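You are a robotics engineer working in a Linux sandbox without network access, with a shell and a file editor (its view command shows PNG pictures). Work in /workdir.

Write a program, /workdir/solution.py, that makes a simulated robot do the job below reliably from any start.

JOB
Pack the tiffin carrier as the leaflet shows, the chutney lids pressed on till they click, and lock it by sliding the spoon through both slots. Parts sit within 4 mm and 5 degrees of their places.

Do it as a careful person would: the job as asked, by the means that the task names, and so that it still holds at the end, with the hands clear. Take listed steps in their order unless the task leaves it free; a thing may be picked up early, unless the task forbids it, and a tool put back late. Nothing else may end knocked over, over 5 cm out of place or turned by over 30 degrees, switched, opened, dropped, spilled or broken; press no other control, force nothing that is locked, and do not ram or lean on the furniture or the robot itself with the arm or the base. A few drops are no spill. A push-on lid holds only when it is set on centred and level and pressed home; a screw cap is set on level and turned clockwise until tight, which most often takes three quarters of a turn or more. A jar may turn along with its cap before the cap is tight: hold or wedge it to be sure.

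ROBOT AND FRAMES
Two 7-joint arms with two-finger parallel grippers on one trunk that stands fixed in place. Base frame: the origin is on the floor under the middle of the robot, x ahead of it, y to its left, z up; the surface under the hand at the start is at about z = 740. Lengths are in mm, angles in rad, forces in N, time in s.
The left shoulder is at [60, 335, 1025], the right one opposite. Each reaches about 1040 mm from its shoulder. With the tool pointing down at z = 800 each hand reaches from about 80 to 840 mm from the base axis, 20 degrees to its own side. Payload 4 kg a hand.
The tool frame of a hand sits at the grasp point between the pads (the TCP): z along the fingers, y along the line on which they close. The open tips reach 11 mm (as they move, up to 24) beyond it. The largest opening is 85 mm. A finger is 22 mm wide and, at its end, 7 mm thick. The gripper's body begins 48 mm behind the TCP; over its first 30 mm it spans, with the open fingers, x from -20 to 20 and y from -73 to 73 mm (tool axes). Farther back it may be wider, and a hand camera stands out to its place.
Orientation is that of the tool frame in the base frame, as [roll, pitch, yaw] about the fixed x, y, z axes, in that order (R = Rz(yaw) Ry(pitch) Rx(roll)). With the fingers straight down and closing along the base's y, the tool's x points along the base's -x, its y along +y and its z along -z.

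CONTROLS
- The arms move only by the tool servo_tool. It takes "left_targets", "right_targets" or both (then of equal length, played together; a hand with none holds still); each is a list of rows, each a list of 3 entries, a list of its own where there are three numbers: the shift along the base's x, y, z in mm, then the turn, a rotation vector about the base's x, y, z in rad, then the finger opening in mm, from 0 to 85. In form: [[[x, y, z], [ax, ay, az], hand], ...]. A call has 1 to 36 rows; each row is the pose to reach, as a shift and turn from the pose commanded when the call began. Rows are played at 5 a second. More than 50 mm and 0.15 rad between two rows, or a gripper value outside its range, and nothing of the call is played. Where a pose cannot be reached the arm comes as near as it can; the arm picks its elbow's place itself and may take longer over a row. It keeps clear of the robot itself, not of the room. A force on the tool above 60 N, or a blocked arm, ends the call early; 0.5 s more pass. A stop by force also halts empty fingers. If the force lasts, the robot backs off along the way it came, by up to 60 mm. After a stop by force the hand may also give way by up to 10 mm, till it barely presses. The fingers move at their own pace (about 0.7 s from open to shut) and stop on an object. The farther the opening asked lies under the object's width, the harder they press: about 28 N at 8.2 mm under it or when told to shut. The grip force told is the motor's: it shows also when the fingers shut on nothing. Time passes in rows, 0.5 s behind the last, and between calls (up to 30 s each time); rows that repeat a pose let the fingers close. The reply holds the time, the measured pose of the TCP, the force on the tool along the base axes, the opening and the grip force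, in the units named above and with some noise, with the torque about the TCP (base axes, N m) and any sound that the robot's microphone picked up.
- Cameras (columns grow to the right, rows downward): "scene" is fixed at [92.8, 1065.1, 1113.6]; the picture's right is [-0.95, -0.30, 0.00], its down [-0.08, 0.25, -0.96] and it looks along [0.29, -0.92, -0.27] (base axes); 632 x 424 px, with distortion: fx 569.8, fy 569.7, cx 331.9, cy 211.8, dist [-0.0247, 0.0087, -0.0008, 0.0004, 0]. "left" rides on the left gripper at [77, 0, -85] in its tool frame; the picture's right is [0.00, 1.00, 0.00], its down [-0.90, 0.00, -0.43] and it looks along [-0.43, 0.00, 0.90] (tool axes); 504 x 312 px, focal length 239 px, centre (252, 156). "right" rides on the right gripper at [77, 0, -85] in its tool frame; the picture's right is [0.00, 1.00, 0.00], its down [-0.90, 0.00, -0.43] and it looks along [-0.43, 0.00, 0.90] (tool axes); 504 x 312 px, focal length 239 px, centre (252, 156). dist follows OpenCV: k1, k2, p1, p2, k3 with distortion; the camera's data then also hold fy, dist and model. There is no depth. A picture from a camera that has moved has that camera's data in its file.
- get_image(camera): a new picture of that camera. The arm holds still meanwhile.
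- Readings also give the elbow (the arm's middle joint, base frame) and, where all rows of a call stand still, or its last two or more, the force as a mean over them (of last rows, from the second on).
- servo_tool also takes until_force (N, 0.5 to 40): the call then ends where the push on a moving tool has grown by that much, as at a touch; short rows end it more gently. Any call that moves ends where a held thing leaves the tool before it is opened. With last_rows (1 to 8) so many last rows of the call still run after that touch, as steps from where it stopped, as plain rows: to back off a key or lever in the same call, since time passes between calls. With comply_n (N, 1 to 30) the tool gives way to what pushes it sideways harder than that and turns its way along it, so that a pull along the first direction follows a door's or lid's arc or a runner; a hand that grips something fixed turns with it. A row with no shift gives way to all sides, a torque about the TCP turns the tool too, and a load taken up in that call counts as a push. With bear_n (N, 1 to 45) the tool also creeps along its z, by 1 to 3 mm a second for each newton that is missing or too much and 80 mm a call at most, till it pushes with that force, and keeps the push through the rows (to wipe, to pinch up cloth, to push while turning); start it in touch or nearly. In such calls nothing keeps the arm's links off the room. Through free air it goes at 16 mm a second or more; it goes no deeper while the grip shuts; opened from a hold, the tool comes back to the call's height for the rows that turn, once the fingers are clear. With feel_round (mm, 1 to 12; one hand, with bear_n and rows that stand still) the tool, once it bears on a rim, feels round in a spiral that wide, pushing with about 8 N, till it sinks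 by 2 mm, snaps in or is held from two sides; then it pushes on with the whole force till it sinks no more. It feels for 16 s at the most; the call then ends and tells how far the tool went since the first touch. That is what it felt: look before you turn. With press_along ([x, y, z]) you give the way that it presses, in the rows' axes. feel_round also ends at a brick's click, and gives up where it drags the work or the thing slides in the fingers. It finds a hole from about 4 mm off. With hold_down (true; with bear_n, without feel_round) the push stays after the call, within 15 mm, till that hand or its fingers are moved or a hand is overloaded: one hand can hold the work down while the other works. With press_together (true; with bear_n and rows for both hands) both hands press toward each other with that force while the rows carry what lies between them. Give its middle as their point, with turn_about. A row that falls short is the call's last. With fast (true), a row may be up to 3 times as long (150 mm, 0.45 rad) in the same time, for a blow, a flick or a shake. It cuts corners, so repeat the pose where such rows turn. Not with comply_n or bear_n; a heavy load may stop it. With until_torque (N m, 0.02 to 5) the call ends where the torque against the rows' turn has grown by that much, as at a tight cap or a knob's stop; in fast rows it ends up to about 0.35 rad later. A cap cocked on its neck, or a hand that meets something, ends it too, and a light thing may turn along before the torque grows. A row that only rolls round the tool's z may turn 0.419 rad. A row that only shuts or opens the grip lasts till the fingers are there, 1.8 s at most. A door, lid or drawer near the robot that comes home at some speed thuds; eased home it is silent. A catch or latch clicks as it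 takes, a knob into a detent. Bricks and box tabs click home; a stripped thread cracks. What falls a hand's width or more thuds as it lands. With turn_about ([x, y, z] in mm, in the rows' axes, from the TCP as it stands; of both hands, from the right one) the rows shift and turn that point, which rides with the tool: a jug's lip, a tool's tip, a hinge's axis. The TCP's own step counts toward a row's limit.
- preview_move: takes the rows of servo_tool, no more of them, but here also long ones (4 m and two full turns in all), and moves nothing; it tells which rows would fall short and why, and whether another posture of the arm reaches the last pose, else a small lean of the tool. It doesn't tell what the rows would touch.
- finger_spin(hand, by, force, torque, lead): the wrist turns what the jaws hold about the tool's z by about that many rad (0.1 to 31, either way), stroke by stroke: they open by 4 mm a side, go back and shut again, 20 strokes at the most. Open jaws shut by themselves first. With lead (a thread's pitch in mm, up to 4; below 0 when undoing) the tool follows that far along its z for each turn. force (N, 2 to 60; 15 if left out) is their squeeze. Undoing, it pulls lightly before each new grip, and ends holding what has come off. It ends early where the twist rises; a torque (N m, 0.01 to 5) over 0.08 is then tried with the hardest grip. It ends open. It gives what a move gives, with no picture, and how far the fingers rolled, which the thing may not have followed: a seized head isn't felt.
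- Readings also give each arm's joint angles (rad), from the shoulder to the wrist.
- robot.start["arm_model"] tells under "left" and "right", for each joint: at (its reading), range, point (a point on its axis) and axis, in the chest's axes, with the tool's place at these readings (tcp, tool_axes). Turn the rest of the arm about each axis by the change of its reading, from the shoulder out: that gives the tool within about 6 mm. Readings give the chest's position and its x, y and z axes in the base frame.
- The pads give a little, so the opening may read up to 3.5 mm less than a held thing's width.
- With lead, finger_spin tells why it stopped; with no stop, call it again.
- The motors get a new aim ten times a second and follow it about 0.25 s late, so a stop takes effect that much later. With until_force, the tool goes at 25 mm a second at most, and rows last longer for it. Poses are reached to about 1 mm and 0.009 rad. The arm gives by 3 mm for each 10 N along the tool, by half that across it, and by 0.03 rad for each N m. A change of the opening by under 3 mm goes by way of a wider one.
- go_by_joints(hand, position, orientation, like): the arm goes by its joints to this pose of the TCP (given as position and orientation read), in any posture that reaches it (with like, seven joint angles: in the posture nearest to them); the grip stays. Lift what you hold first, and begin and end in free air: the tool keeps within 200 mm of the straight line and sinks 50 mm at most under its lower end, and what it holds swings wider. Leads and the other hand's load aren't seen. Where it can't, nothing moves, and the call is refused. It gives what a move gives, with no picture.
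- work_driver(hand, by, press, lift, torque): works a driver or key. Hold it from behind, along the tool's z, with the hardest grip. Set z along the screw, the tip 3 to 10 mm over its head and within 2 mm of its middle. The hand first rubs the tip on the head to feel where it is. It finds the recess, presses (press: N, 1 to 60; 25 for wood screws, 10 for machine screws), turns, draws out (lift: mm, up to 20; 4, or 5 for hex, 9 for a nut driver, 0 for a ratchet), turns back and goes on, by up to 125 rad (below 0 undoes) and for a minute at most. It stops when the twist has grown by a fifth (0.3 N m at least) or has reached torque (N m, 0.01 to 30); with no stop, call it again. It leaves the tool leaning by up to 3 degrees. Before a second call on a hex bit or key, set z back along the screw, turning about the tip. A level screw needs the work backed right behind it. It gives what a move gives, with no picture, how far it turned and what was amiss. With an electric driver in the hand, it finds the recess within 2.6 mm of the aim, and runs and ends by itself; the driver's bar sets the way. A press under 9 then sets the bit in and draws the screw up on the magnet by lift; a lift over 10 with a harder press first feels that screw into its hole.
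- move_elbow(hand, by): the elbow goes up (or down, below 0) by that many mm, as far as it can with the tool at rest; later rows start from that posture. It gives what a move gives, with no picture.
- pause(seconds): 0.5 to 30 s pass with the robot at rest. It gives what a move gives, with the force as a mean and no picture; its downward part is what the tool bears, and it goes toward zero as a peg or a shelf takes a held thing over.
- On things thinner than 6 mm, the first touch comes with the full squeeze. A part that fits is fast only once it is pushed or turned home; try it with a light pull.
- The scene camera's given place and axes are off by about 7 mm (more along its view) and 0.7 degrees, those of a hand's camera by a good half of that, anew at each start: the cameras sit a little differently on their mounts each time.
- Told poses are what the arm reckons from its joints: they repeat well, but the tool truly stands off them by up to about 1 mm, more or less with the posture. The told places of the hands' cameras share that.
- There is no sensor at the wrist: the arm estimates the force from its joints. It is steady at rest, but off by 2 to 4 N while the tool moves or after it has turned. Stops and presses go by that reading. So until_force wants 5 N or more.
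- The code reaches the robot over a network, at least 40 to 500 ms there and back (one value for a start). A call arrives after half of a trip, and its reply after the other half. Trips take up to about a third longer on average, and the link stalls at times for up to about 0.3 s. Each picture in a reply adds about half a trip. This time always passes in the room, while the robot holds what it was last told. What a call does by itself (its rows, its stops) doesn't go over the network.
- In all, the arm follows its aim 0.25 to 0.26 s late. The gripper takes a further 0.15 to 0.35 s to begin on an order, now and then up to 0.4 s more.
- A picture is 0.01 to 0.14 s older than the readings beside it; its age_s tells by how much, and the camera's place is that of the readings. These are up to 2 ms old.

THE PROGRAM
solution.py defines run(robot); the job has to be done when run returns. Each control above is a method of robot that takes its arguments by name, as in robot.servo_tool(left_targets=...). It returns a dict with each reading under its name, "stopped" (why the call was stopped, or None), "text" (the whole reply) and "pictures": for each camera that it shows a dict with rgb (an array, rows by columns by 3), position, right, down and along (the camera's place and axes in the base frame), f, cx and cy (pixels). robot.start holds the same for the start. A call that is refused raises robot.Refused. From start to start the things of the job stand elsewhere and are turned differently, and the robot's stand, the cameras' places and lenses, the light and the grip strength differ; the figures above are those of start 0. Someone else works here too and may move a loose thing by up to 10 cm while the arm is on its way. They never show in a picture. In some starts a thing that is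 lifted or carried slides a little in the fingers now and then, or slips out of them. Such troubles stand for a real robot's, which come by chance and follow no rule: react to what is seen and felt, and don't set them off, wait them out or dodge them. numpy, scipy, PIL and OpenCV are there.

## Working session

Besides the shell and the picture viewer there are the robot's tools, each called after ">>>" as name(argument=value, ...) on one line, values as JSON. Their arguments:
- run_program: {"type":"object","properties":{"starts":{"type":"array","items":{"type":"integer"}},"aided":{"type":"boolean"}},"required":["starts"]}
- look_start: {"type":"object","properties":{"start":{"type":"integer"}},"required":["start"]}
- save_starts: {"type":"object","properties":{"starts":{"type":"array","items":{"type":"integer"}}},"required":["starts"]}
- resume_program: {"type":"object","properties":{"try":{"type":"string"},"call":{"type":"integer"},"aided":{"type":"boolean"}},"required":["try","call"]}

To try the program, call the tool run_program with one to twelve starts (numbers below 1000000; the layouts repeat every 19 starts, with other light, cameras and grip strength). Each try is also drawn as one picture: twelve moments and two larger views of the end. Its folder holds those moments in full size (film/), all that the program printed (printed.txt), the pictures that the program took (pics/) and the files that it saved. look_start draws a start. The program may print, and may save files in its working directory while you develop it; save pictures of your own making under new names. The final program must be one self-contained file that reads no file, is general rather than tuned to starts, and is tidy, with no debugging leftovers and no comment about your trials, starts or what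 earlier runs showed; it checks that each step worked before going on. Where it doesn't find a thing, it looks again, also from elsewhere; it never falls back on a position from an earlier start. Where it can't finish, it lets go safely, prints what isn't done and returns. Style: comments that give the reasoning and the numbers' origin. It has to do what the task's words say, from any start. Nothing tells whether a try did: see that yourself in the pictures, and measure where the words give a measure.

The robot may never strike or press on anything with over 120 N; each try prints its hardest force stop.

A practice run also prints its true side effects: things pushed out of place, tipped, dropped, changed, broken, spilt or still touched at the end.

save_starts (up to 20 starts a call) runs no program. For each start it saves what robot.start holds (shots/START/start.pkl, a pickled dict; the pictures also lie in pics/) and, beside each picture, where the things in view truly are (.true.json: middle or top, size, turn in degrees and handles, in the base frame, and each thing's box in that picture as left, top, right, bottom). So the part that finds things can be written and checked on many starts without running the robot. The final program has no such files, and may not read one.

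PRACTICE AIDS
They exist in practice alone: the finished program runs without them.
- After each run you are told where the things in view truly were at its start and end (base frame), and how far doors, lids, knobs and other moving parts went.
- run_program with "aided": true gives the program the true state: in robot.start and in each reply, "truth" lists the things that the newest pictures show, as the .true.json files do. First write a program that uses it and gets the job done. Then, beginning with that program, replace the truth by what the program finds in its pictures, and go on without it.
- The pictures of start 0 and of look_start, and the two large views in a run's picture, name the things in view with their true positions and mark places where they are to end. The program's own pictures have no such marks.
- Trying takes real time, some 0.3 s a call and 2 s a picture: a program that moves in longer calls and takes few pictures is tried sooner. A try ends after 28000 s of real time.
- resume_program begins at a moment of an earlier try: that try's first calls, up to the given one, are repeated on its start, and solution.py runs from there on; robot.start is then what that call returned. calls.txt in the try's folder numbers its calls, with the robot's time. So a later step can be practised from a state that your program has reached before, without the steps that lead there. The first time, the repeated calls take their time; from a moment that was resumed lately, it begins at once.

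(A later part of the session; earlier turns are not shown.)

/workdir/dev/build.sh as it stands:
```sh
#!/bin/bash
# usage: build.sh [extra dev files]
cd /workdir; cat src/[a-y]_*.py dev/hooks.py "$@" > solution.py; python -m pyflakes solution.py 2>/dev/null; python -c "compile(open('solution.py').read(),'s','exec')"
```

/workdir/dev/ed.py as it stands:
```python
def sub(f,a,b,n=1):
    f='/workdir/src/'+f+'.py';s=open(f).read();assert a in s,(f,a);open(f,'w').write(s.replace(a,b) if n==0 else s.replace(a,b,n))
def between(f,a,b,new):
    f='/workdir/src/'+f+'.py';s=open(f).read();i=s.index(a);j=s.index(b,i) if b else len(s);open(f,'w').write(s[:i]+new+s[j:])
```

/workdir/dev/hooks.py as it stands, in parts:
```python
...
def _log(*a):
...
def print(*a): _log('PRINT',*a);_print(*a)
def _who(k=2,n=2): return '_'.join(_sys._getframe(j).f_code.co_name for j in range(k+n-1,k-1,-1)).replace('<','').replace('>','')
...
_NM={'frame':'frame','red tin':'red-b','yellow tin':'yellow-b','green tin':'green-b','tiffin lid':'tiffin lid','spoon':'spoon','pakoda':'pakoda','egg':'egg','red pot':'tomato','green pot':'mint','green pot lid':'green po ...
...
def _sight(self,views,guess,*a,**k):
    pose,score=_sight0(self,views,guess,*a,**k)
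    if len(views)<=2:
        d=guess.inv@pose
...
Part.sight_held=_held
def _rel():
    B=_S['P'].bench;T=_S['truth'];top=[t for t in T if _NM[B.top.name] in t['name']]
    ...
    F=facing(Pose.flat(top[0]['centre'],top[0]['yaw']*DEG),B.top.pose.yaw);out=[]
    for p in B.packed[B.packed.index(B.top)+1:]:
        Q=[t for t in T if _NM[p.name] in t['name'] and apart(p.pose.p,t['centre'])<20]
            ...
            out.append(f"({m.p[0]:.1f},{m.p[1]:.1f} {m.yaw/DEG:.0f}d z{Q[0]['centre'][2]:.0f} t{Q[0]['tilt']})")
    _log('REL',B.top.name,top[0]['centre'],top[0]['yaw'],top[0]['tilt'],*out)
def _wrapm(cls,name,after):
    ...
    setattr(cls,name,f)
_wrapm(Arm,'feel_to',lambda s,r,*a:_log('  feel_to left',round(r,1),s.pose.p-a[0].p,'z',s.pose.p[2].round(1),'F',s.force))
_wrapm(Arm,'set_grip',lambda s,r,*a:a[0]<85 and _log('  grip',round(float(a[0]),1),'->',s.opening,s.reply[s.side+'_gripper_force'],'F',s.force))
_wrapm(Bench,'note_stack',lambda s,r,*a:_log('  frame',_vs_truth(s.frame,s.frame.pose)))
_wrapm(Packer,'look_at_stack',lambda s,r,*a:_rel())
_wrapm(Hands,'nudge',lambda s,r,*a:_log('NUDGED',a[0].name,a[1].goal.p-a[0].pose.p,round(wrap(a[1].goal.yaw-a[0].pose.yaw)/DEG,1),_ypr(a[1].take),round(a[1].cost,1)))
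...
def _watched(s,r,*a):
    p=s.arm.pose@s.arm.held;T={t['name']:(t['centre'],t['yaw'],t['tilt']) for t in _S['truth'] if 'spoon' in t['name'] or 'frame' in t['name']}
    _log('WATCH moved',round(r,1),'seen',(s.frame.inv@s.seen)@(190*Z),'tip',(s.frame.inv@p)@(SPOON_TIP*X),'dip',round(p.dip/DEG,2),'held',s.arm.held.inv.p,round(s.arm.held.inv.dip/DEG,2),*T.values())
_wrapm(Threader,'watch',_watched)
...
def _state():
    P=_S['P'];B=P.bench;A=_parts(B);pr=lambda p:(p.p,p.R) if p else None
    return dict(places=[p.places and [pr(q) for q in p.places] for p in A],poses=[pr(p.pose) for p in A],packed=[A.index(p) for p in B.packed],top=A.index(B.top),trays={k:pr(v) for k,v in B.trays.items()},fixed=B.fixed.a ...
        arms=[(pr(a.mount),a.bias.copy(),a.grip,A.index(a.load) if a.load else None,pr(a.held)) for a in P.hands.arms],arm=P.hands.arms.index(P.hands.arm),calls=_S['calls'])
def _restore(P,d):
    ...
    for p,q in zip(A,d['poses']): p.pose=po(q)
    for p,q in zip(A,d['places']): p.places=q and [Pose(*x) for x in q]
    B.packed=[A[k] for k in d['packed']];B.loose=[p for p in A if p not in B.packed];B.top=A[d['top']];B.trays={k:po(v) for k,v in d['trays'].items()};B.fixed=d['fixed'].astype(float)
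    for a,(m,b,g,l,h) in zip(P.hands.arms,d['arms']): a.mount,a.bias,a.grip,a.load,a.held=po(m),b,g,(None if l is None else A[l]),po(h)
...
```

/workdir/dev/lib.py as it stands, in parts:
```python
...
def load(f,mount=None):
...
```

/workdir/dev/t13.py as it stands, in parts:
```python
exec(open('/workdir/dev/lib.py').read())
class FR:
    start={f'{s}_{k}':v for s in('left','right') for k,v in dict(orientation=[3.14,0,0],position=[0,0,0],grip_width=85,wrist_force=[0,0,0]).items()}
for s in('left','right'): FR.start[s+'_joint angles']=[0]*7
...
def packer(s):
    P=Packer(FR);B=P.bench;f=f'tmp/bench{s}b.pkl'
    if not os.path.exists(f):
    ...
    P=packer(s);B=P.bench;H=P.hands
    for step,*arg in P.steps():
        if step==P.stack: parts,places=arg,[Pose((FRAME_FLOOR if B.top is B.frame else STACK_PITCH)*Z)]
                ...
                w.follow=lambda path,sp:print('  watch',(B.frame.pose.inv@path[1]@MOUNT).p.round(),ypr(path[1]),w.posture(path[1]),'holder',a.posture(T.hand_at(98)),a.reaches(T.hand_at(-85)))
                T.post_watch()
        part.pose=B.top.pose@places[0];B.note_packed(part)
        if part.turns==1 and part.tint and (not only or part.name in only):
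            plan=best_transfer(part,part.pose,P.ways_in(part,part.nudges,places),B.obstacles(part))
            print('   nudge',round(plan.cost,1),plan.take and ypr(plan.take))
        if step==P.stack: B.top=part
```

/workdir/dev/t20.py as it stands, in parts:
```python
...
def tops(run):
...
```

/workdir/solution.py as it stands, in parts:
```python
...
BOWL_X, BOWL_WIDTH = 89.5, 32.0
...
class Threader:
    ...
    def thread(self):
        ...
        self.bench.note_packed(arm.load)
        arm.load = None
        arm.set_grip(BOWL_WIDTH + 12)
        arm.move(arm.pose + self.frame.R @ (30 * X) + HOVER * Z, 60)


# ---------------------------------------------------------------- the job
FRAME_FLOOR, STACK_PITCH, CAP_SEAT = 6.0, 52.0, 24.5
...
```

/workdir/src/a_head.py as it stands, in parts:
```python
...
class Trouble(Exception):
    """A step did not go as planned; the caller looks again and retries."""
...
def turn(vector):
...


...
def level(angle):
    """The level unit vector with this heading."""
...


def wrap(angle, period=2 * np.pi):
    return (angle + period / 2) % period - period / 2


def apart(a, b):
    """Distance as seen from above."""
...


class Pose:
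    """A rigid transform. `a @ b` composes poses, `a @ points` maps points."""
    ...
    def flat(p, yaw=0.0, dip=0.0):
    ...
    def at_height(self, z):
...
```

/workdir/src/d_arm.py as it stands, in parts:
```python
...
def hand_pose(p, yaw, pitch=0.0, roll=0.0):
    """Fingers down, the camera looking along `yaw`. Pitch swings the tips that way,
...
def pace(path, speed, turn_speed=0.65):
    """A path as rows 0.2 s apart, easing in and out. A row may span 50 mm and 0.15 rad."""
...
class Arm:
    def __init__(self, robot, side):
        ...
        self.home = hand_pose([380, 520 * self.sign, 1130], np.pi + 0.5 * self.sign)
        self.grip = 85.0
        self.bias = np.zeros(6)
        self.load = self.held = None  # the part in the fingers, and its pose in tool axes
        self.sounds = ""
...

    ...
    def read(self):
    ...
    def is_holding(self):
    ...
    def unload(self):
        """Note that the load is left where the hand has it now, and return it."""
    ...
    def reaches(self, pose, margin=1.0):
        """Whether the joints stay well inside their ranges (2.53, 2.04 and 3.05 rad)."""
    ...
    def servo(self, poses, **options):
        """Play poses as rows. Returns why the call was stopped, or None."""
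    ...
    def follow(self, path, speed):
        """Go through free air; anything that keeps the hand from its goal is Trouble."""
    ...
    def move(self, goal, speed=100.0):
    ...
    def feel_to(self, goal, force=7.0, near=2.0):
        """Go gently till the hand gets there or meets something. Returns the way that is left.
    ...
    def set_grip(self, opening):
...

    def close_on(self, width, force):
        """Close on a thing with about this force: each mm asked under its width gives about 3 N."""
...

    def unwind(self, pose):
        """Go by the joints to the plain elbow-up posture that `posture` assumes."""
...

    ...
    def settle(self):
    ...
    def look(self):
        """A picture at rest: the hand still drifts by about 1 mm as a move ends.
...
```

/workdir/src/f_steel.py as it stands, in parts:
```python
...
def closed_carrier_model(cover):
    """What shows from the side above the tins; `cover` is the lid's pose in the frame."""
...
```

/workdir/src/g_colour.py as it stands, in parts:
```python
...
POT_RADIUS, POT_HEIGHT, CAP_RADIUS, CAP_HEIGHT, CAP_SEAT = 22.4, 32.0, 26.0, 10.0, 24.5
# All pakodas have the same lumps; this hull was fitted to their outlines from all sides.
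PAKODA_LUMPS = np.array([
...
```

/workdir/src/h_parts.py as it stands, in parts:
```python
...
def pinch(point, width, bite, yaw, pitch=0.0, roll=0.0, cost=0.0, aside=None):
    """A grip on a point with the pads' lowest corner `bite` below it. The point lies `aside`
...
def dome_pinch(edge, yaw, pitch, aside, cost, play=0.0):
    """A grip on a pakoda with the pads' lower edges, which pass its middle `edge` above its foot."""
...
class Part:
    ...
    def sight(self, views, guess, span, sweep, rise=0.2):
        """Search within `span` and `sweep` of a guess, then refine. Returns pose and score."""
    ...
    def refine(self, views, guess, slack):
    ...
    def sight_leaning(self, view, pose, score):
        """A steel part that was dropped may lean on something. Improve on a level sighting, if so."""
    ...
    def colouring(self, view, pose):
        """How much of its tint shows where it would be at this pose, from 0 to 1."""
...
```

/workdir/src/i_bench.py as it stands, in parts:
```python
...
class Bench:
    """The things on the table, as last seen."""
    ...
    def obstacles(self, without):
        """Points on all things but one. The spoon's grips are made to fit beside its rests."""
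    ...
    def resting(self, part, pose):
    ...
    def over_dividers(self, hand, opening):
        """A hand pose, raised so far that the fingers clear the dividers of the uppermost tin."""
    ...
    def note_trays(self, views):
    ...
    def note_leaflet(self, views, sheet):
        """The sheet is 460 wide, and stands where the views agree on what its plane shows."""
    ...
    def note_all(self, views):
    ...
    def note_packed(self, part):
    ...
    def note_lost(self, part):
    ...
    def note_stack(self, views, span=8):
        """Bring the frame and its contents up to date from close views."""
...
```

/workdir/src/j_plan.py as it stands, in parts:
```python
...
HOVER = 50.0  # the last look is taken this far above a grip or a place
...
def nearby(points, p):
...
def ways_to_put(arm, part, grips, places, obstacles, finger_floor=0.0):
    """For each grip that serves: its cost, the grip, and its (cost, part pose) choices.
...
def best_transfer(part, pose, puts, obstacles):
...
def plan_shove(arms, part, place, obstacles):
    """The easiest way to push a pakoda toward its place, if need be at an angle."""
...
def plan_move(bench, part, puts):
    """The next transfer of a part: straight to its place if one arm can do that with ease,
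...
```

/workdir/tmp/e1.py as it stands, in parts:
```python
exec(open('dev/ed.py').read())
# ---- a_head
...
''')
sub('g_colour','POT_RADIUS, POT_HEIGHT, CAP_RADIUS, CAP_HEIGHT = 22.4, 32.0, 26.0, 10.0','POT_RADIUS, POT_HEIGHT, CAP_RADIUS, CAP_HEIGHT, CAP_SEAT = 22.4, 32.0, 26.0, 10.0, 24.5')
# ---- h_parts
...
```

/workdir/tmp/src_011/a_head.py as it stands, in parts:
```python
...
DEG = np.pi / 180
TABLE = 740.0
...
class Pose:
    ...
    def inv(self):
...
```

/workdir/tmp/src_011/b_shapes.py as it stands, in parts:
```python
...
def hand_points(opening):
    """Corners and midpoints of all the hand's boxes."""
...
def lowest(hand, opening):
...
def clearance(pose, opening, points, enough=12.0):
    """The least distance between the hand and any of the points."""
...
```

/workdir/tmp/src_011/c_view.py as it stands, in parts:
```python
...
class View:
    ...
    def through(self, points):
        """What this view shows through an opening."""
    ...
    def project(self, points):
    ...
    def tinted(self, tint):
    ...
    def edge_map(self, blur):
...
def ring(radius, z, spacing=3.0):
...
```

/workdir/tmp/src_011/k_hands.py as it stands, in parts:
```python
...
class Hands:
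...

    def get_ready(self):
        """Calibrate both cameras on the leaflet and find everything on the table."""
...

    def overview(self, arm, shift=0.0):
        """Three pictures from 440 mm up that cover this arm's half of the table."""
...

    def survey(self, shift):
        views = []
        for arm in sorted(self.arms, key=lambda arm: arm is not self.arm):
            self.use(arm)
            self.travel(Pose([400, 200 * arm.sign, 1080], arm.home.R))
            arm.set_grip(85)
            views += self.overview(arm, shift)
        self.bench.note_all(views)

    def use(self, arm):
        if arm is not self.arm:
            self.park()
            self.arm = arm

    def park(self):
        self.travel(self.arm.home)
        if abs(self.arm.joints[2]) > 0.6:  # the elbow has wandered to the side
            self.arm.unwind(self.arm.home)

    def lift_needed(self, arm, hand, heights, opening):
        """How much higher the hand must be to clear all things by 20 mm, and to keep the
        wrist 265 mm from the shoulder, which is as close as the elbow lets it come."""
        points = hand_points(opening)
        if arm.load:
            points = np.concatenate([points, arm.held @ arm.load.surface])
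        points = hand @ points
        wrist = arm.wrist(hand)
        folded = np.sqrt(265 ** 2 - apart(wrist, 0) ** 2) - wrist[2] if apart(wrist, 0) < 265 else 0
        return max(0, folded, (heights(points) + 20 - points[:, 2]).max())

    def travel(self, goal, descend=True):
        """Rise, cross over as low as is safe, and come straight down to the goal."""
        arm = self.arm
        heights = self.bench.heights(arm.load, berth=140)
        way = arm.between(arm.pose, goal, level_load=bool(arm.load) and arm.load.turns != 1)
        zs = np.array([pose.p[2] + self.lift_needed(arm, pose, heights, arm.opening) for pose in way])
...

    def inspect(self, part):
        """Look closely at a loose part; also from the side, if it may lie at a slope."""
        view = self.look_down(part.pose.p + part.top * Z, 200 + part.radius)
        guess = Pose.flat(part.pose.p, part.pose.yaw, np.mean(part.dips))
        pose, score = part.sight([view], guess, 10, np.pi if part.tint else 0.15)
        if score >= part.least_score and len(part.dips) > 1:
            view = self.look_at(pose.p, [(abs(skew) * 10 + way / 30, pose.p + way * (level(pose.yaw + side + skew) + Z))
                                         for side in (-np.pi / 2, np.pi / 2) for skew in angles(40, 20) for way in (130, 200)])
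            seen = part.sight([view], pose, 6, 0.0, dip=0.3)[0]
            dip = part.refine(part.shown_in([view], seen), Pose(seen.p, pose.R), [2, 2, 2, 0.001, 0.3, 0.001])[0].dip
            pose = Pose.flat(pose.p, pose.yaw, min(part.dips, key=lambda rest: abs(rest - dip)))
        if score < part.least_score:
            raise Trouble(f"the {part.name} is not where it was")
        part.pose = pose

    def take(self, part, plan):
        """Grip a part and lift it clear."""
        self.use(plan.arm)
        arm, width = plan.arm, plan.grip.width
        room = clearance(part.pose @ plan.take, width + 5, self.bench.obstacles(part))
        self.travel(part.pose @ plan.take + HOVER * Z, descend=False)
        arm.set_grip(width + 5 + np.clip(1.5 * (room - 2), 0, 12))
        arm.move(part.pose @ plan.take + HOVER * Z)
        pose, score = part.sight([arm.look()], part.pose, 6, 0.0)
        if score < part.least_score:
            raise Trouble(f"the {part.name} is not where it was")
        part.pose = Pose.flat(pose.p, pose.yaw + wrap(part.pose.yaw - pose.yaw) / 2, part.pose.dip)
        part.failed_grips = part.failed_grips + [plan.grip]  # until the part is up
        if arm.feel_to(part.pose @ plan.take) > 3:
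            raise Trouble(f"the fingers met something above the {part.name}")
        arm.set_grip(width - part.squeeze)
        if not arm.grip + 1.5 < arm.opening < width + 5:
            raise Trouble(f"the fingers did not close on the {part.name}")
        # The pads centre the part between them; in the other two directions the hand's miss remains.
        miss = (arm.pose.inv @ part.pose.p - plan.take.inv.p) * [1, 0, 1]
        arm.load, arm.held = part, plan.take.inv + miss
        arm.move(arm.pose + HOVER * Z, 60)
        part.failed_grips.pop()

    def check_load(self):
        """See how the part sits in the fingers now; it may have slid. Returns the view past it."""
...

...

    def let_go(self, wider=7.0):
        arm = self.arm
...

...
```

```bash
cd /workdir && cat > tmp/e2.py <<'EOF'
exec(open('dev/ed.py').read())
sub('d_arm','''        self.grip = 85.0
''','''        self.grip = 85.0
        self.strength = None
''')
between('d_arm','    def close_on','    def unwind','''    def test_strength(self):
        self.set_grip(0)
        self.settle()
        self.strength = self.squeeze
        self.set_grip(85)

    def close_on(self, width, force):
        """Close on a thing with about this force; the full strength comes 8.2 mm under its width."""
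        self.set_grip(width - 8.2 * force / self.strength)
        if self.squeeze < force / 2:
            self.set_grip(self.grip - 3.1)  # a smaller step would go by way of a wider opening

''')
sub('g_colour','# All pakodas','EGG_DIPS = (2 * DEG, 20 * DEG)  # the slopes at which an egg comes to rest\n# All pakodas')
# ---- k_hands
between('k_hands','    def get_ready','    def overview','''    def survey(self, shift):
        """Find everything on the table, from viewpoints that are moved by `shift`."""
        views = []
        if self.bench.trays:
            for arm in sorted(self.arms, key=lambda arm: arm is not self.arm):
                self.use(arm)
                self.travel(Pose([400, 200 * arm.sign, 1080], arm.home.R))
                arm.set_grip(85)
                views += self.overview(arm, shift)
        self.bench.note_all(views or self.get_ready(shift))

    def get_ready(self, shift):
        """Calibrate both cameras on the leaflet and find what stands fixed. Returns the overview."""
        for arm in self.arms:
            arm.follow([arm.pose, arm.pose.at_height(arm.home.p[2])], 150)
            arm.test_strength()
        for arm in self.arms:
            arm.unwind(arm.home)
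        sheet, leaning, downward = None, [], []
        for arm, place, bearing in ((self.right, (500, -10, 1080), 32), (self.left, (480, 220, 1080), -15)):
            self.arm = arm
            lean = Pose(place + 2 * shift * Y, turn(np.cross(-Z, level(bearing * DEG)) * 42 * DEG))
            views = []
            for yaw in (45, 135, 225, 315):
                arm.move(lean @ hand_pose((0, 0, 0), (bearing + yaw) * DEG), FAST)
                views.append(arm.look())
            overview = self.overview(arm, shift)
            arm.unwind(arm.home)
            arm.mount, sheet = calibrate(views + overview, sheet or find_leaflet(views))
            leaning, downward = leaning + views, downward + overview
        self.bench.note_leaflet(leaning + downward, sheet)
        self.bench.note_trays(downward)
        return downward

''')
sub('k_hands','def overview(self, arm, shift=0.0)','def overview(self, arm, shift)')
between('k_hands','''    def survey(self, shift):
        views = []
        for arm''','    def use(','')
between('k_hands','    def inspect(','    def check_load','''    def inspect(self, part):
        """Look closely at a loose part."""
        view = self.look_down(part.pose.p + part.top * Z, 200 + part.radius)
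        pose, score = part.sight([view], Pose.flat(part.pose.p, part.pose.yaw), 10, np.pi if part.tint else 0.15)
        if part.turns == 2:
            pose, score = part.sight_leaning(view, pose, score)
        if score < part.least_score:
            raise Trouble(f"the {part.name} is not where it was")
        part.pose = self.inspect_egg(part, view, pose) if part in self.bench.eggs else pose

    def inspect_egg(self, egg, above, pose):
        """A second look, from the side, tells which end is pointed and how far it dips."""
        def sighting(flip, dip):
            found, score = egg.sight([above], Pose.flat(pose.p, pose.yaw + flip, dip), 4, 0.1)
            guess = search_edges(beside, egg.model, found, 6, 2)[0]
            return found, score + egg.refine(beside, guess, [3, 3, 3, 0.001, 0.001, 0.001])[1]

        eyes = [(abs(skew) * 10 + way / 30, pose.p + way * (level(pose.yaw + side + skew) + Z))
                for side in angles(90, 180) for skew in angles(40, 20) for way in (130, 200)]
        beside = [self.look_at(pose.p, eyes).tinted(egg.tint)]
        return max((sighting(flip, dip) for flip in (0, np.pi) for dip in EGG_DIPS), key=score_of)[0]

    def hover(self, plan, pose, opening):
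        """Bring the hand above its grip on a part at this pose, and look from there."""
        self.use(plan.arm)
        self.travel(pose @ plan.take + HOVER * Z, descend=False)
        self.arm.set_grip(opening)
        self.arm.move(pose @ plan.take + HOVER * Z, 80)
        return self.arm.look()

    def take(self, part, plan):
        """Grip a part and lift it clear."""
        arm, width = plan.arm, plan.grip.width
        room = clearance(part.pose @ plan.take, width + 5, self.bench.obstacles(part))
        view = self.hover(plan, part.pose, width + 5 + np.clip(1.5 * (room - 2), 0, 12))
        pose, score = part.sight([view], part.pose, 6, 0.0)
        if score < part.least_score:
            raise Trouble(f"the {part.name} is not where it was")
        part.pose = Pose(pose.p, turn(Z * wrap(pose.yaw - part.pose.yaw) / 2) @ part.pose.R)
        part.failed_grips = part.failed_grips + [plan.grip]  # until the part is up
        if arm.feel_to(part.pose @ plan.take) > 3:
            raise Trouble(f"the fingers met something above the {part.name}")
        arm.close_on(width, part.squeeze)
        if not arm.is_holding() or abs(arm.opening - width) > 5:
            raise Trouble(f"the fingers did not close on the {part.name}")
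        # The pads centre the part between them; in the other two directions the hand's miss remains.
        miss = (arm.pose.inv @ part.pose.p - plan.take.inv.p) * [1, 0, 1]
        arm.load, arm.held = part, plan.take.inv + miss
        arm.move(arm.pose + HOVER * Z, 60)
        part.failed_grips.pop()

''')
between('k_hands','    def let_go',None,'''    def lower(self, hand_there, near, shifts):
        """Lower the load to within `near` of its seat. If it catches on an edge, lift it, see how
        it sits in the fingers now, and try it a little to the side."""
        arm = self.arm
        for tries, shift in enumerate([0 * Z, *shifts]):
            if tries:
                arm.move(arm.pose + 6 * Z, 30)
                self.check_load()
                arm.move((hand_there() + shift).at_height(arm.pose.p[2]), 30)
            left = arm.feel_to(hand_there() + shift, near=near)
            if left < near:
                return
        raise Trouble(f"the {arm.load.name} caught {left:.0f} mm above its seat")

    def let_go(self, wider):
        arm = self.arm
        if arm.load:
            arm.unload()
        arm.set_grip(arm.opening + wider)
        arm.move(arm.pose + HOVER * Z, 50)

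    def set_down(self, pose):
        arm = self.arm
        self.travel(pose @ arm.held.inv + HOVER * Z)
        arm.feel_to(pose @ arm.held.inv, near=6)
        self.let_go(10)

    def nudge(self, part, plan):
        """Slide a part in the uppermost tin to where the plan has it: pinched lightly or, if it
        is a pakoda, pushed."""
        arm, bench = plan.arm, self.bench
        pinched = part not in bench.pakodas
        opening = plan.grip.width + 7 * pinched
        place = bench.top.pose.inv @ plan.goal.at_height(part.pose.p[2])
        bench.note_stack([self.hover(plan, part.pose, opening)], 4)
        if arm.feel_to(bench.over_dividers(part.pose @ plan.take, plan.grip.width)) < 3.5:
            if pinched:
                arm.close_on(plan.grip.width, part.squeeze)
            arm.feel_to(bench.over_dividers(bench.top.pose @ place @ plan.take, plan.grip.width))
            arm.set_grip(opening)
        arm.move(arm.pose + HOVER * Z, 50)

    def get_clear(self):
        """After trouble: set a held part back where it came from, and draw the hand up."""
        arm = self.arm
        arm.settle()
        if arm.load and arm.is_holding():
            self.set_down(arm.load.pose)
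            return
        arm.load = arm.held = None
        if arm.is_holding():
            arm.set_grip(arm.opening + 7)
        arm.servo(pace([arm.pose, arm.pose.at_height(min(arm.pose.p[2] + HOVER, arm.home.p[2]))], 50))

    def retire(self):
        """Leave off with the hands empty and clear. A part that can't be taken back is lowered
        till it stands on something."""
        try:
            self.get_clear()
        except Trouble:
            self.arm.feel_to(self.arm.pose.at_height(TABLE))
            self.let_go(10)
        self.park()


''')
EOF
python tmp/e2.py
cat > src/k_threader.py <<'EOF'
# ---------------------------------------------------------------- threading the spoon

TIP_HOME = -92.5  # where the leaflet shows the spoon's tip, along the frame's x
# Where the tip halts on its way: before and behind each slot and the edge of the lid's knob, and between.
STATIONS = (98, 79, 66, 44, 22, 10, -15, -40, -64, -77)


def spoon_at(tip):
    """The spoon's pose in the frame, on the slots' axis with its tip at this x."""
    return Pose((tip - SPOON_TIP, 0, SLOT_Z))


class Threader:
    """The slots leave the spoon's bar 2.3 mm to each side, and a miss tips the carrier before
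    it is felt. So the holding hand's camera sets the spoon straight from above, and the other
    hand's camera sets its height from the side and sees whether the carrier stays put."""

    def __init__(self, hands):
        self.hands, self.bench, self.arm = hands, hands.bench, hands.arm
        self.watcher = next(arm for arm in hands.arms if arm is not hands.arm)
        self.frame = self.bench.frame.pose
        self.carrier = closed_carrier_model(self.frame.inv @ self.bench.cover.pose)
        self.backdrop = None  # the watcher's view without the spoon
        self.aim = Pose()  # a correction to the slots' axis, found by trying
        self.pushed = 0.0  # how far the carrier's top has moved along its x

    def hand_at(self, tip):
        return self.frame @ self.aim @ spoon_at(tip + self.pushed) @ self.arm.held.inv

    def post_watch(self):
        swept = np.concatenate([self.hand_at(tip) @ hand_points(40.0) for tip in STATIONS])
        point = self.frame @ (20, 0, SLOT_Z)
        eyes = [(abs(abs(bearing) - 105) / 8 + rise / 12 + way / 15,
                 point + way * level(self.frame.yaw + bearing * DEG) + rise * Z)
                for bearing in (*range(-145, -70, 10), *range(75, 150, 10))
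                for way in (210, 240) for rise in (45, 80, 115)]
        hand = self.hands.viewpoint([self.watcher], point, eyes, swept)[1]
        self.watcher.set_grip(85)
        self.watcher.unwind(hand + 90 * Z)
        self.watcher.follow([self.watcher.pose, hand], 100)
        self.watcher.settle()
        view = self.backdrop = self.watcher.look()
        guess = search_edges([view], self.carrier, self.frame, 8, 1.0)[0]
        seen = fit_edges([view], self.carrier, guess, [3, 3, 3, 0.002, 0.002, 0.002])
        view.camera = self.frame @ seen.inv @ view.camera  # as the holding arm reckons

    def dismiss_watch(self):
        if apart(self.watcher.pose.p, self.watcher.home.p) > 10:
            self.watcher.follow([self.watcher.pose, self.watcher.pose + 90 * Z], 100)
            self.watcher.unwind(self.watcher.home)

    def carrier_shift(self, view):
        """How far along its x the carrier's edges lie from where they do in the backdrop."""
        backdrop, shifts = self.backdrop, np.arange(-25, 8, 0.25)
        points = self.carrier(self.frame.inv @ backdrop.camera.p)[:, 0]
        was = sample(backdrop.edge_map(0.7), backdrop.project(self.frame @ points))
        now = sample(view.edge_map(0.7), backdrop.project(self.frame @ (points + shifts[:, None, None] * X)))
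        return shifts[np.linalg.norm(now - was, axis=2).sum(1).argmin()]

    def gauge_spoon(self, view):
        """Measure the height and the droop of the bar: it is the band that differs from the backdrop."""
        arm, backdrop = self.arm, self.backdrop
        spoon = arm.pose @ arm.held
        eye = spoon.inv @ backdrop.camera.p
        half = BAR_HALF_HEIGHT + BAR_HALF_WIDTH * eye[2] / abs(eye[1])
        change = np.linalg.norm(cv2.GaussianBlur(view.rgb - backdrop.rgb, (0, 0), 0.6), axis=2)
        xs, zs = np.arange(SPOON_TIP + 8, 55), np.arange(-60, 30, 0.25)
        strip = sample(change, backdrop.project(spoon @ (xs[:, None, None] * X + zs[:, None] * Z)))
        strip /= cv2.dilate(strip, np.ones((1, 17))) + 12  # faint and strong contrast count alike
        inside, around = (cv2.blur(strip, (2 * round(4 * reach) + 1, 1)) for reach in (half, half + 1.5))
        rises, slopes = np.meshgrid(np.arange(-12, 8, 0.25), np.arange(-0.08, 0.25, 0.002))
        cells = (rises[..., None] + slopes[..., None] * (xs - xs[-1]) - zs[0]) * 4
        scores = sample(inside - around, np.stack(np.broadcast_arrays(cells, xs - xs[0]), -1)).mean(2)
        best = scores.argmax()
        if scores.max() < 0.04:
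            raise Trouble("the spoon can't be made out from the side")
        pivot = Pose.flat((xs[-1], 0, rises.flat[best]), 0, -np.arctan(slopes.flat[best]))
        arm.held = arm.held @ pivot @ Pose(-xs[-1] * X)

    def watch(self):
        view = self.watcher.look()
        self.arm.settle()
        self.gauge_spoon(view)
        return self.carrier_shift(view)

    def advance(self, back, tip):
        """Bring the tip from one station to the next. If it pushes the carrier, draw it back and
        try it a little to the side; once through the first slot, by turning it about that."""
        arm, aim = self.arm, self.aim
        slot = Pose((UPRIGHT_IN, 0, SLOT_Z))
        for y, z in ((0, 0), (0, -1.5), (0, 1.5), (2.5, 0), (-2.5, 0), (0, -3), (0, 3)):
            swing = slot @ Pose(R=turn(np.array([0, z, -y]) / (2 * UPRIGHT_IN))) @ slot.inv
            self.aim = aim @ (Pose((0, y, z)) if back > UPRIGHT_OUT else swing)
            arm.feel_to(self.hand_at(back))
            left = arm.feel_to(self.hand_at(tip))
            if self.watch() > self.pushed - 2 and left < 2:
                return
            arm.feel_to(self.hand_at(back + 3))
            self.pushed = self.watch()
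        raise Trouble("the spoon's tip does not find the slot")

    def thread(self):
        arm = self.arm
        arm.move(self.hand_at(STATIONS[0]))
        try:
            self.watch()
            self.hands.check_load()
            for back, tip in zip(STATIONS, STATIONS[1:]):
                self.advance(back, tip)
            # On as far as the pads allow, 3 mm short of the upright.
            pads = arm.held.inv @ hand_points(arm.opening)
            arm.feel_to(self.hand_at(UPRIGHT_OUT + 3 + SPOON_TIP - pads[pads[:, 2] < 25, 0].min()))
        except Trouble:
            if arm.load:
                arm.feel_to(self.hand_at(STATIONS[0]))
            raise
        self.bench.note_packed(arm.unload())
        arm.set_grip(BOWL_WIDTH + 12)
        arm.move(arm.pose + self.frame.R @ (30 * X) + HOVER * Z, 60)


EOF
cat > src/l_job.py <<'EOF'
# ---------------------------------------------------------------- the job

TRUE_ENOUGH = 2.2  # of the 4 mm allowed; the rest is left for the error of seeing and for settling


class Berth:
    """A place in a tin: the like parts that may go there, the poses that they may have there
    (in the tin's axes), and the one that is there now."""

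    def __init__(self, parts, places):
        self.parts, self.places = parts, places
        self.part = None
        self.nudges = 0


class Packer:
    def __init__(self, robot):
        self.troubles = (Trouble, robot.Refused)
        self.bench = Bench()
        self.hands = Hands(robot, self.bench)

    def look_at_stack(self):
        view = self.hands.look_down(self.bench.frame.pose @ (UPRIGHT_TOP * Z), 140)
        self.bench.note_stack([view])
        return view

    def ways_in(self, part, grips, places):
        """For each arm, the ways to put a part at one of these places on the stack's top."""
        top = self.bench.top
        finger_floor = top.pose.p[2] + top.finger_floor
        return {arm: ways_to_put(arm, part, grips, [top.pose @ place for place in places],
                                 self.bench.obstacles(part), finger_floor) for arm in self.hands.arms}

    def fetch(self, parts, places):
        """Take the handiest of like parts so that it can be put at one of these places.
        Returns it, and where to let go of it in the axes of the stack's top."""
        hands, bench = self.hands, self.bench
        seen = [part for part in parts if part in bench.loose and part.pose]
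        if not seen:
            raise Trouble(f"no {parts[0].name} is to be seen")
        puts = self.ways_in(seen[0], seen[0].grips, places)
        part = min(seen, key=lambda part: best_transfer(part, part.pose, puts, bench.obstacles(part)).cost)
        for _ in range(3):
            hands.inspect(part)
            plan, direct = plan_move(bench, part, puts)
            hands.take(part, plan)
            if direct:
                return part, bench.top.pose.inv @ plan.goal
            hands.set_down(plan.goal)
            part.pose = bench.resting(part, part.pose)
        raise Trouble(f"no grip on the {part.name} serves")

    def stack(self, part):
        """Set a tin or the lid into the frame, its lugs astride the uprights."""
        def hand_at(height, aside=0.0):
            return bench.frame.pose @ Pose((0, aside, height)) @ arm.held.inv

        hands, bench = self.hands, self.bench
        rise = FRAME_FLOOR if bench.top is bench.frame else STACK_PITCH
        seat = bench.top.pose.p[2] + rise - TABLE
        self.fetch([part], [Pose(rise * Z)])
        arm = hands.arm
        hands.look_past_load(hand_at(UPRIGHT_TOP + 30))
        # A tin's foot could catch on an upright's top or slot. So it comes down beside them and
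        # goes in sideways, its foot below the slots and its lugs still above the tops.
        aside = 0 if part is bench.cover else min((-40, 40), key=lambda aside: (
            not arm.reaches(hand_at(UPRIGHT_TOP, aside)), -clearance(hand_at(178, aside), 10, bench.fixed, 60)))
        arm.move(hand_at(UPRIGHT_TOP + 30, aside))
        hands.check_load()
        arm.move(hand_at(178 if aside else UPRIGHT_TOP + 6, aside), 60)
        arm.settle()
        if aside:
            hands.check_load()
            if arm.feel_to(hand_at(178)) > 3:
                raise Trouble(f"the {part.name} does not go in between the uprights")
        try:
            hands.lower(lambda: hand_at(seat - 4), 9, [bench.frame.pose.R @ shift for shift in shifts_round(2.0)])
            hands.check_load()
            there = arm.pose @ arm.held
            if abs(there.p[2] - TABLE - seat) > 4.5 or there.tilt > 4 * DEG:
                raise Trouble(f"the {part.name} is not down on its seat")
        except Slipped as trouble:  # the uprights guide it to its seat
            print(trouble)
        hands.let_go(12)
        bench.note_packed(part)
        bench.top = part
        part.pose = bench.frame.pose @ Pose(seat * Z)

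    def lower_in(self, parts, places):
        """Bring one of like parts down to one of these places in the uppermost tin, and return it."""
        def hand_there():
            hand = bench.top.pose @ place.at_height(places[0].p[2]) @ arm.held.inv
            return bench.over_dividers(hand, arm.opening)

        hands, bench = self.hands, self.bench
        part, place = self.fetch(parts, places)
        arm = hands.arm
        hands.travel(hand_there() + HOVER * Z, descend=False)
        bench.note_stack([hands.check_load()])
        arm.move(hand_there().at_height(arm.pose.p[2]))
        arm.move(hand_there() + HOVER * Z, 70)
        bench.note_stack([hands.check_load()], 4)
        arm.move(hand_there() + (HOVER - 5) * Z)
        hands.lower(hand_there, 4, shifts_round(2.5))
        return part

    def take_stock(self, berths):
        """See which berths of the uppermost tin are filled, and how."""
        bench = self.bench
        view = self.look_at_stack().through(bench.top.pose @ ring(TIN_BORE, TIN_HEIGHT)[:, 0])
        for berth in berths:
            # A part that is missing on the table may have slipped into its berth.
            part = berth.part or next((part for part in berth.parts if not part.pose), None)
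            if not part:
                continue
            place = bench.top.pose @ berth.places[0]
            guess, sweep = (Pose.flat(place.p, part.pose.yaw), 0.3) if berth.part else (place, np.pi)
            pose, score = part.sight([view], guess, 14, sweep)
            if score > 0.25 and part.colouring(view, pose) > 0.4:
                if not berth.part:
                    bench.note_packed(part)
                berth.part, part.pose = part, pose
            elif berth.part:
                bench.note_lost(part)
                berth.part = None
                raise Trouble(f"a {part.name} is not in its place")

    def true_up(self, berth):
        """Nudge a part that sits off its place, three times at most. Returns whether it did."""
        hands, bench, part = self.hands, self.bench, berth.part
        place = min((bench.top.pose @ place for place in berth.places),
                    key=lambda place: abs(wrap(place.yaw - part.pose.yaw)))
        miss = place.inv @ part.pose
        askew = part in bench.eggs and abs(miss.yaw) > 4 * DEG
        if berth.nudges == 3 or apart(miss.p, 0) < TRUE_ENOUGH and not askew:
            return False
        if part in bench.pakodas:
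            plan = plan_shove(hands.arms, part, place, bench.obstacles(part))
        else:
            plan = best_transfer(part, part.pose, self.ways_in(part, part.nudges, berth.places), bench.obstacles(part))
        berth.nudges += 1
        if plan.cost < np.inf:
            hands.nudge(part, plan)
        return plan.cost < np.inf

    def fill(self, berths):
        """Fill the uppermost tin, going by what is seen in it."""
        while True:
            self.take_stock(berths)
            if any(self.true_up(berth) for berth in berths if berth.part):
                continue
            berth = next((berth for berth in berths if not berth.part), None)
            if not berth:
                return
            berth.part, berth.nudges = self.lower_in(berth.parts, berth.places), 0
            self.bench.note_packed(berth.part)
            self.hands.let_go(7)

    def press_till_click(self):
        """Press, harder step by step, till a snap is heard; then ease off."""
        arm = self.hands.arm
        for force in (10, 18, 26):
            arm.servo([arm.pose] * 10, bear_n=force)
            clicked = "snap" in arm.sounds or "click" in arm.sounds
            if clicked:
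                break
        arm.servo([arm.pose] * 10, bear_n=3)
        return clicked

    def close_pot(self, colour):
        """Set a pot's lid on and press it home; if it doesn't click, try it a little to the side."""
        hands, bench = self.hands, self.bench
        cap, pot = bench.caps[colour], bench.pots[colour]
        if cap in bench.packed:
            return
        for arm in hands.arms:
            arm.sounds = ""
        self.lower_in([cap], [Pose(bench.top.pose.inv @ pot.pose.p + CAP_SEAT * Z)])
        arm = hands.arm
        first, shifts = arm.pose, shifts_round(2.0)
        while not self.press_till_click():
            if not shifts:
                raise Trouble(f"the {cap.name} did not click")
            there = first + shifts.pop()
            arm.follow([arm.pose, arm.pose + 10 * Z, there + 10 * Z], 30)
            arm.feel_to(there)
        bench.note_packed(cap)
        hands.let_go(7)

    def lock(self):
        """One hand slides the spoon through the slots while the other watches from the side."""
        hands, bench = self.hands, self.bench
        self.look_at_stack()
        if bench.spoon in bench.packed:
            return
        self.fetch([bench.spoon], [spoon_at(STATIONS[0]) + (TABLE - bench.top.pose.p[2]) * Z])
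        arm = hands.arm
        hands.look_past_load(bench.frame.pose @ spoon_at(-UPRIGHT_OUT) @ arm.held.inv + 70 * Z)
        hands.travel(bench.frame.pose @ spoon_at(STATIONS[0]) @ arm.held.inv + 60 * Z)
        threader = Threader(hands)
        try:
            threader.post_watch()
            threader.thread()
        finally:
            threader.dismiss_watch()

    def push_home(self):
        """Take the spoon by its bowl and slide it the rest of the way."""
        hands, bench = self.hands, self.bench
        spoon, frame = bench.spoon, bench.frame
        for _ in range(4):
            view = hands.look_down(frame.pose @ (20, 0, UPRIGHT_TOP), 200)
            bench.note_stack([view])
            guess = frame.pose @ Pose(frame.pose.inv @ spoon.pose.p * X + (SLOT_Z - 2.25) * Z)
            spoon.pose, score = spoon.sight([view], guess, 20, 0.0)
            if score < spoon.least_score:
                raise Trouble("the spoon is not to be seen in the slots")
            tip = (frame.pose.inv @ spoon.pose @ (SPOON_TIP * X))[0]
            if abs(TIP_HOME - tip) < 1.5:
                return
            choices = [(arm, frame.pose @ spoon_at(tip) @ pinch(BOWL_X * X, BOWL_WIDTH, 12, yaw).hand)
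                       for arm in hands.arms for yaw in (0, np.pi)]
            arm, hand = min(choices, key=lambda choice: (not choice[0].reaches(choice[1]), choice[0] is not hands.arm))
            hands.use(arm)
            hands.travel(hand + HOVER * Z)
            arm.set_grip(BOWL_WIDTH + 14)
            arm.feel_to(hand)
            arm.close_on(BOWL_WIDTH, 14)
            arm.feel_to(arm.pose + frame.pose.R @ ((TIP_HOME - tip) * X))
            spoon.pose = frame.pose @ spoon_at(TIP_HOME)
            hands.let_go(14)
        raise Trouble("the spoon does not go home")

    def attempt(self, step, *arguments):
        """Do a step. After trouble, look at the whole table anew and go on from what is there;
        give up when it comes six times with no part packed in between."""
        failures = Counter()
        while True:
            try:
                if failures:
                    self.hands.get_clear()
                if failures or not self.bench.frame.pose:
                    self.hands.survey((0, 25, -25)[sum(failures.values()) % 3])
                return step(*arguments)
            except self.troubles as trouble:
                print(trouble)
                failures[len(self.bench.packed)] += 1
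                if max(failures.values()) == 6:
                    raise

    def steps(self):
        """The leaflet's steps as (words, method, arguments), with its places in the tins' axes."""
        bench = self.bench
        sectors = [[Pose.flat(43 * level(angle) + TIN_FLOOR * Z, angle + flip) for flip in (0, np.pi)]
                   for angle in np.array([30, 150, 210, 330, 90, 270]) * DEG]
        nests = [[Pose.flat((x, 0, TIN_FLOOR - bench.eggs[0].bottom), np.pi / 2)] for x in (-25, 25)]
        rings = {"green": [Pose((-32, 0, TIN_FLOOR))], "red": [Pose((32, 0, TIN_FLOOR))]}
        return [("red tin in the frame", self.stack, bench.tins["red"]),
                ("pakodas in it", self.fill, [Berth(bench.pakodas, places) for places in sectors]),
                ("yellow tin on it", self.stack, bench.tins["yellow"]),
                ("eggs in it", self.fill, [Berth(bench.eggs, places) for places in nests]),
                ("green tin on it", self.stack, bench.tins["green"]),
                ("chutney pots in it", self.fill, [Berth([bench.pots[colour]], rings[colour]) for colour in rings]),
                ("lid on the green pot", self.close_pot, "green"),
                ("lid on the red pot", self.close_pot, "red"),
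                ("tiffin lid on top", self.stack, bench.cover),
                ("spoon through the slots", self.lock),
                ("spoon pushed home", self.push_home)]

    def pack(self):
        steps = self.steps()
        try:
            while steps:
                self.attempt(*steps[0][1:])
                del steps[0]
        except self.troubles:
            print("Not done:", ", ".join(step[0] for step in steps))
        try:
            self.hands.retire()
        except self.troubles as trouble:
            print("The hands may not be clear:", trouble)


def run(robot):
    Packer(robot).pack()
EOF
python -m pyflakes <(cat src/*.py) 2>&1 | head; cat src/*.py | awk 'length>120' | wc -l; ls runs/011_start0/*watch* | head -20
```

```text
python3.13: No module named pyflakes
0
runs/011_start0/v050_l_watch__look.pkl
runs/011_start0/v052_l_watch__look.pkl
runs/011_start0/v053_l_watch__look.pkl
runs/011_start0/v054_l_watch__look.pkl
runs/011_start0/v055_l_watch__look.pkl
```

```bash
cd /workdir && cat > tmp/e3.py <<'EOF'
exec(open('dev/ed.py').read())
sub('a_head','def wrap(','''def shifts_round(way):
    return [way * X, -way * X, way * Y, -way * Y]


def wrap(''')
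sub('l_job','''        rise = FRAME_FLOOR if''','''        if part in bench.packed:
            return
        rise = FRAME_FLOOR if''')
sub('l_job','''        hands.let_go(12)
        bench.note_packed(part)
        bench.top = part
        part.pose = bench.frame.pose @ Pose(seat * Z)
''','''        arm.load = None
        bench.note_packed(part)
        bench.top, part.pose = part, bench.frame.pose @ Pose(seat * Z)
        hands.let_go(12)
''')
s=open('dev/hooks.py').read()
def rep(a,b):
    global s
    assert a in s,a
    s=s.replace(a,b)
i=s.index('    for p in B.packed[B.packed.index(B.top)+1:]:');j=s.index("    _log('REL'")
s=s[:i]+'''    for b in berths:
        Q=[t for t in T if _NM[b.parts[0].name] in t['name'] and apart((F@b.places[0]).p,t['centre'])<20]
        if Q:
            m,q=min((((F@q).inv@Pose.flat(Q[0]['centre'],Q[0]['yaw']*DEG),q) for q in b.places),key=lambda m:abs(m[0].yaw))
            e=(B.top.pose@q).inv@b.part.pose if b.part else Pose()
            out.append(f"({m.p[0]:.1f},{m.p[1]:.1f} {m.yaw/DEG:.0f}d t{Q[0]['tilt']}|{e.p[0]:.1f},{e.p[1]:.1f} {e.yaw/DEG:.0f})")
'''+s[j:]
rep('def _rel():','def _rel(berths):')
rep("_wrapm(Packer,'look_at_stack',lambda s,r,*a:_rel())","_wrapm(Packer,'take_stock',lambda s,r,*a:_rel(*a))\n_wrapm(Part,'colouring',lambda s,r,*a:r<.7 and _log('  colouring',s.name,round(r,2)))")
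rep("'F',s.force","'F',s.reply[s.side+'_wrist_force']")
rep("'seen',(s.frame.inv@s.seen)@(190*Z),","'aim',s.aim.p,")
rep("places=[p.places and [pr(q) for q in p.places] for p in A],","strength=[a.strength for a in P.hands.arms],")
rep("    for p,q in zip(A,d['places']): p.places=q and [Pose(*x) for x in q]\n","    for a,q in zip(P.hands.arms,d['strength']): a.strength=q\n")
rep("    if len(views)<=2:","    if len(views)<=2 and (_who(2,1) not in('take_stock','sighting') or score<.45):")
open('dev/hooks.py','w').write(s)
s=open('dev/t13.py').read()
rep("grip_width=85,","grip_width=85,gripper_force=0,")
rep("tmp/bench{s}b.pkl","tmp/bench{s}c.pkl")
rep("for step,*arg in P.steps():","for step,*arg in [t for _,*u in P.steps() for t in ([(u[0],b.parts,b.places) for b in u[1]] if u[0]==P.fill else [u])]:")
rep("                T.post_watch()\n","                w.settle=lambda:1/0\n                try: T.post_watch()\n                except ZeroDivisionError: pass\n")
i=s.index("        if part.turns==1 and part.tint and");j=s.index("        if step==P.stack: B.top=part")
s=s[:i]+'''        if part.name=='pakoda' and 'shove' in only:
            print('   shove',[(round(p.cost),round(p.grip.width)) if p.cost<1e9 else None for d in shifts_round(3) for p in [plan_shove(H.arms,part,part.pose@Pose(d),B.obstacles(part))]])
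'''+s[j:]
open('dev/t13.py','w').write(s)
EOF
python tmp/e3.py; dev/build.sh; (ONLY=pakoda,shove,spoon python dev/t13.py 0 > tmp/o1 2>&1 & ONLY=pakoda,egg,spoon python dev/t13.py 5 > tmp/o2 2>&1; wait; cat tmp/o1 tmp/o2)
```

```text
Traceback (most recent call last):
  File "/workdir/dev/t13.py", line 34, in <module>
    P=packer(s);B=P.bench;H=P.hands
  File "/workdir/dev/t13.py", line 8, in packer
    P=Packer(FR);B=P.bench;f=f'tmp/bench{s}c.pkl'
  File "/workdir/src/l_job.py", line 18, in __init__
    self.troubles = (Trouble, robot.Refused)
                              ^^^^^^^^^^^^^
AttributeError: type object 'FR' has no attribute 'Refused'
Traceback (most recent call last):
  File "/workdir/dev/t13.py", line 34, in <module>
    P=packer(s);B=P.bench;H=P.hands
  File "/workdir/dev/t13.py", line 8, in packer
    P=Packer(FR);B=P.bench;f=f'tmp/bench{s}c.pkl'
  File "/workdir/src/l_job.py", line 18, in __init__
    self.troubles = (Trouble, robot.Refused)
                              ^^^^^^^^^^^^^
AttributeError: type object 'FR' has no attribute 'Refused'
```

```bash
cd /workdir && sed -i 's/^class FR:/class FR:\n    Refused=OSError/' dev/t13.py; export OMP_NUM_THREADS=1; (ONLY=pakoda,shove,spoon python dev/t13.py 0 > tmp/o1 2>&1 & ONLY=pakoda,egg,spoon python dev/t13.py 5 > tmp/o2 2>&1; wait; cat tmp/o1 tmp/o2)
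```

```text
0 fra 1/0, red 2/0, yel 2/-0, gre 2/-0, tif 2/-0, spo 0/0, pak 1/4, pak 1/0, pak 2/1, pak 1/-1, pak 2/177, pak 2/-5, egg 2/10, egg 2/11, gre 0/-0, red 1/-0 27
0 pakoda left  21.3 [15 21  0] drop 10.8 clear 12.0 3.3 dip 0 11.3s
   shove [None, None, (29, 22), (10, 22)]
0 pakoda left  15.9 [-175  -21    0] drop 9.7 clear 12.0 3.7 dip 0 11.7s
   shove [None, None, (9, 24), (11, 24)]
0 pakoda right  16.4 [175 -21   0] drop 9.7 clear 10.3 3.7 dip 0 9.0s
   shove [None, None, (11, 24), (9, 24)]
0 pakoda right  17.1 [  5 -21   0] drop 9.7 clear 11.3 3.7 dip 0 10.3s
   shove [None, None, (9, 24), (11, 24)]
0 pakoda left  11.5 [180   0   0] drop 5.0 clear 5.7 3.9 dip 0 14.9s
   shove [(8, 0), None, (7, 30), (7, 30)]
0 pakoda left  16.0 [0 0 0] drop 5.0 clear 2.7 3.9 dip 0 18.3s
   shove [(8, 0), None, (7, 30), (7, 30)]
0 spoon right  22.3 [  0 -15   0] drop 0.0 clear 7.4 12.0 dip 0 0.0s
  watch [ -34. -203.  234.] [-68  47 -31] [-0.29  0.5   0.    1.9   0.76  1.44 -1.04] holder [ 1.63  0.33  0.    1.82 -0.31  0.98 -1.64] True
5 fra 1/-1, red 2/-0, yel 3/-0, gre 3/0, tif 2/-0, spo 1/0, pak 2/0, pak 1/-1, pak 1/7, pak 1/-1, pak 1/-4, pak 2/2, egg 1/-9, egg 1/2, gre 1/-0, red 1/-0 28
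5 pakoda left  15.9 [ -5 -21   0] drop 9.7 clear 12.0 3.7 dip 0 6.7s
5 pakoda left  16.2 [  5 -21   0] drop 9.7 clear 12.0 3.7 dip 0 7.8s
5 pakoda left  16.3 [ -5 -21   0] drop 9.7 clear 12.0 3.7 dip 0 6.7s
5 pakoda left  18.5 [-175  -21    0] drop 9.7 clear 5.8 3.7 dip 0 8.8s
5 pakoda left  9.5 [0 0 0] drop 5.0 clear 12.0 3.9 dip 0 5.9s
5 pakoda left RELAY 5.0 [75  0  0] drop -8.0 clear 6.4 12.0 dip 0 11.9s
5 pakoda left  9.4 [180   0   0] drop 5.0 clear 12.0 3.9 dip 0 11.9s
5 egg left  8.0 [110  16   0] drop 0.5 clear 12.0 3.2 dip 20 1.4s
5 egg right RELAY 0.5 [-100   -8    0] drop -60.0 clear 12.0 12.0 dip 20 3.0s
5 egg left  7.9 [-110   16    0] drop 0.5 clear 12.0 3.2 dip 0 3.0s
5 spoon right  4.8 [  0 -30   0] drop 0.0 clear 6.1 12.0 dip 0 0.0s
  watch [ -69. -190.  234.] [ -9  50 -23] [-0.3   0.21  0.    2.4  -1.43 -0.73  2.14] holder [0.26 0.56 0.   1.57 0.63 0.93 1.59] True
```

```bash
cd /workdir && cat > dev/t27.py <<'EOF'
import sys;sys.argv=sys.argv[:1]
exec(open('/workdir/dev/t13.py').read())
P=packer(5);B=P.bench;t=B.tins['red'];t.pose=B.frame.pose@Pose(6*Z);B.note_packed(t);B.top=t
b=P.steps()[1][2][0];part=B.pakodas[0];O=nearby(B.obstacles(part),t.pose.p);R=[]
for pitch in (7,10,12,14,16,18,21):
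  for aside in (-3,0,2,4,6):
    row=[]
    for skew in (-15,-10,-5,0,5,10,15,20):
        g=dome_pinch(10.5-7*max(0,(pitch-15)*DEG),skew*DEG,pitch*DEG,aside,0);h=t.pose@b.places[0]@g.hand
        drop=t.pose.p[2]+FINGER_FLOOR-lowest(h,g.width);row.append(round(clearance(h+drop*Z,g.width+5,O),1))
    print(pitch,aside,round(drop,1),np.array(row))
EOF
python dev/t27.py
```

```text
7 -3 6.7 [0. 0. 0. 0. 0. 0. 0. 0.]
7 0 6.3 [0. 0. 0. 0. 0. 0. 0. 0.]
7 2 6.1 [0. 0. 0. 0. 0. 0. 0. 0.]
7 4 5.9 [0. 0. 0. 0. 0. 0. 0. 0.]
7 6 5.6 [0. 0. 0. 0. 0. 0. 0. 0.]
10 -3 7.4 [0. 0. 0. 0. 0. 0. 0. 0.]
10 0 6.9 [0. 0. 0. 0. 0. 0. 0. 0.]
10 2 6.6 [0. 0. 0. 0. 0. 0. 0. 0.]
10 4 6.2 [0. 0. 0. 0. 0. 0. 0. 0.]
10 6 5.9 [0. 0. 0. 0. 0. 0. 0. 0.]
12 -3 7.9 [0. 0. 0. 0. 0. 0. 0. 0.]
12 0 7.3 [0. 0. 0. 0. 0. 0. 0. 0.]
12 2 6.9 [0. 0. 0. 0. 0. 0. 0. 0.]
12 4 6.5 [0. 0. 0. 0. 0. 0. 0. 0.]
12 6 6.0 [0. 0. 0. 0. 0. 0. 0. 0.]
14 -3 8.4 [0. 0. 0. 0. 0. 0. 0. 0.]
14 0 7.7 [0. 0. 0. 0. 0. 0. 0. 0.]
14 2 7.2 [0. 0. 0. 0. 0. 0. 0. 0.]
14 4 6.7 [0. 0. 0. 0. 0. 0. 0. 0.]
14 6 6.2 [0. 0. 0. 0. 0. 0. 0. 0.]
16 -3 9.0 [0. 0. 0. 0. 0. 0. 0. 0.]
16 0 8.2 [0. 0. 0. 0. 0. 0. 0. 0.]
16 2 7.6 [0. 0. 0. 0. 0. 0. 0. 0.]
16 4 7.1 [0. 0. 0. 0. 0. 0. 0. 0.]
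16 6 6.5 [0. 0. 0. 0. 0. 0. 0. 0.]
18 -3 9.7 [0.  0.  0.  0.  0.  0.  0.3 0. ]
18 0 8.8 [0. 0. 0. 0. 0. 0. 0. 0.]
18 2 8.1 [0. 0. 0. 0. 0. 0. 0. 0.]
18 4 7.5 [0. 0. 0. 0. 0. 0. 0. 0.]
18 6 6.9 [0. 0. 0. 0. 0. 0. 0. 0.]
21 -3 10.8 [-3.1 -1.2  0.   0.   0.   0.   3.3  0. ]
21 0 9.7 [-0.5  0.   0.   0.   0.   0.   0.5  0. ]
21 2 9.0 [0. 0. 0. 0. 0. 0. 0. 0.]
21 4 8.2 [0. 0. 0. 0. 0. 0. 0. 0.]
21 6 7.5 [0. 0. 0. 0. 0. 0. 0. 0.]
```

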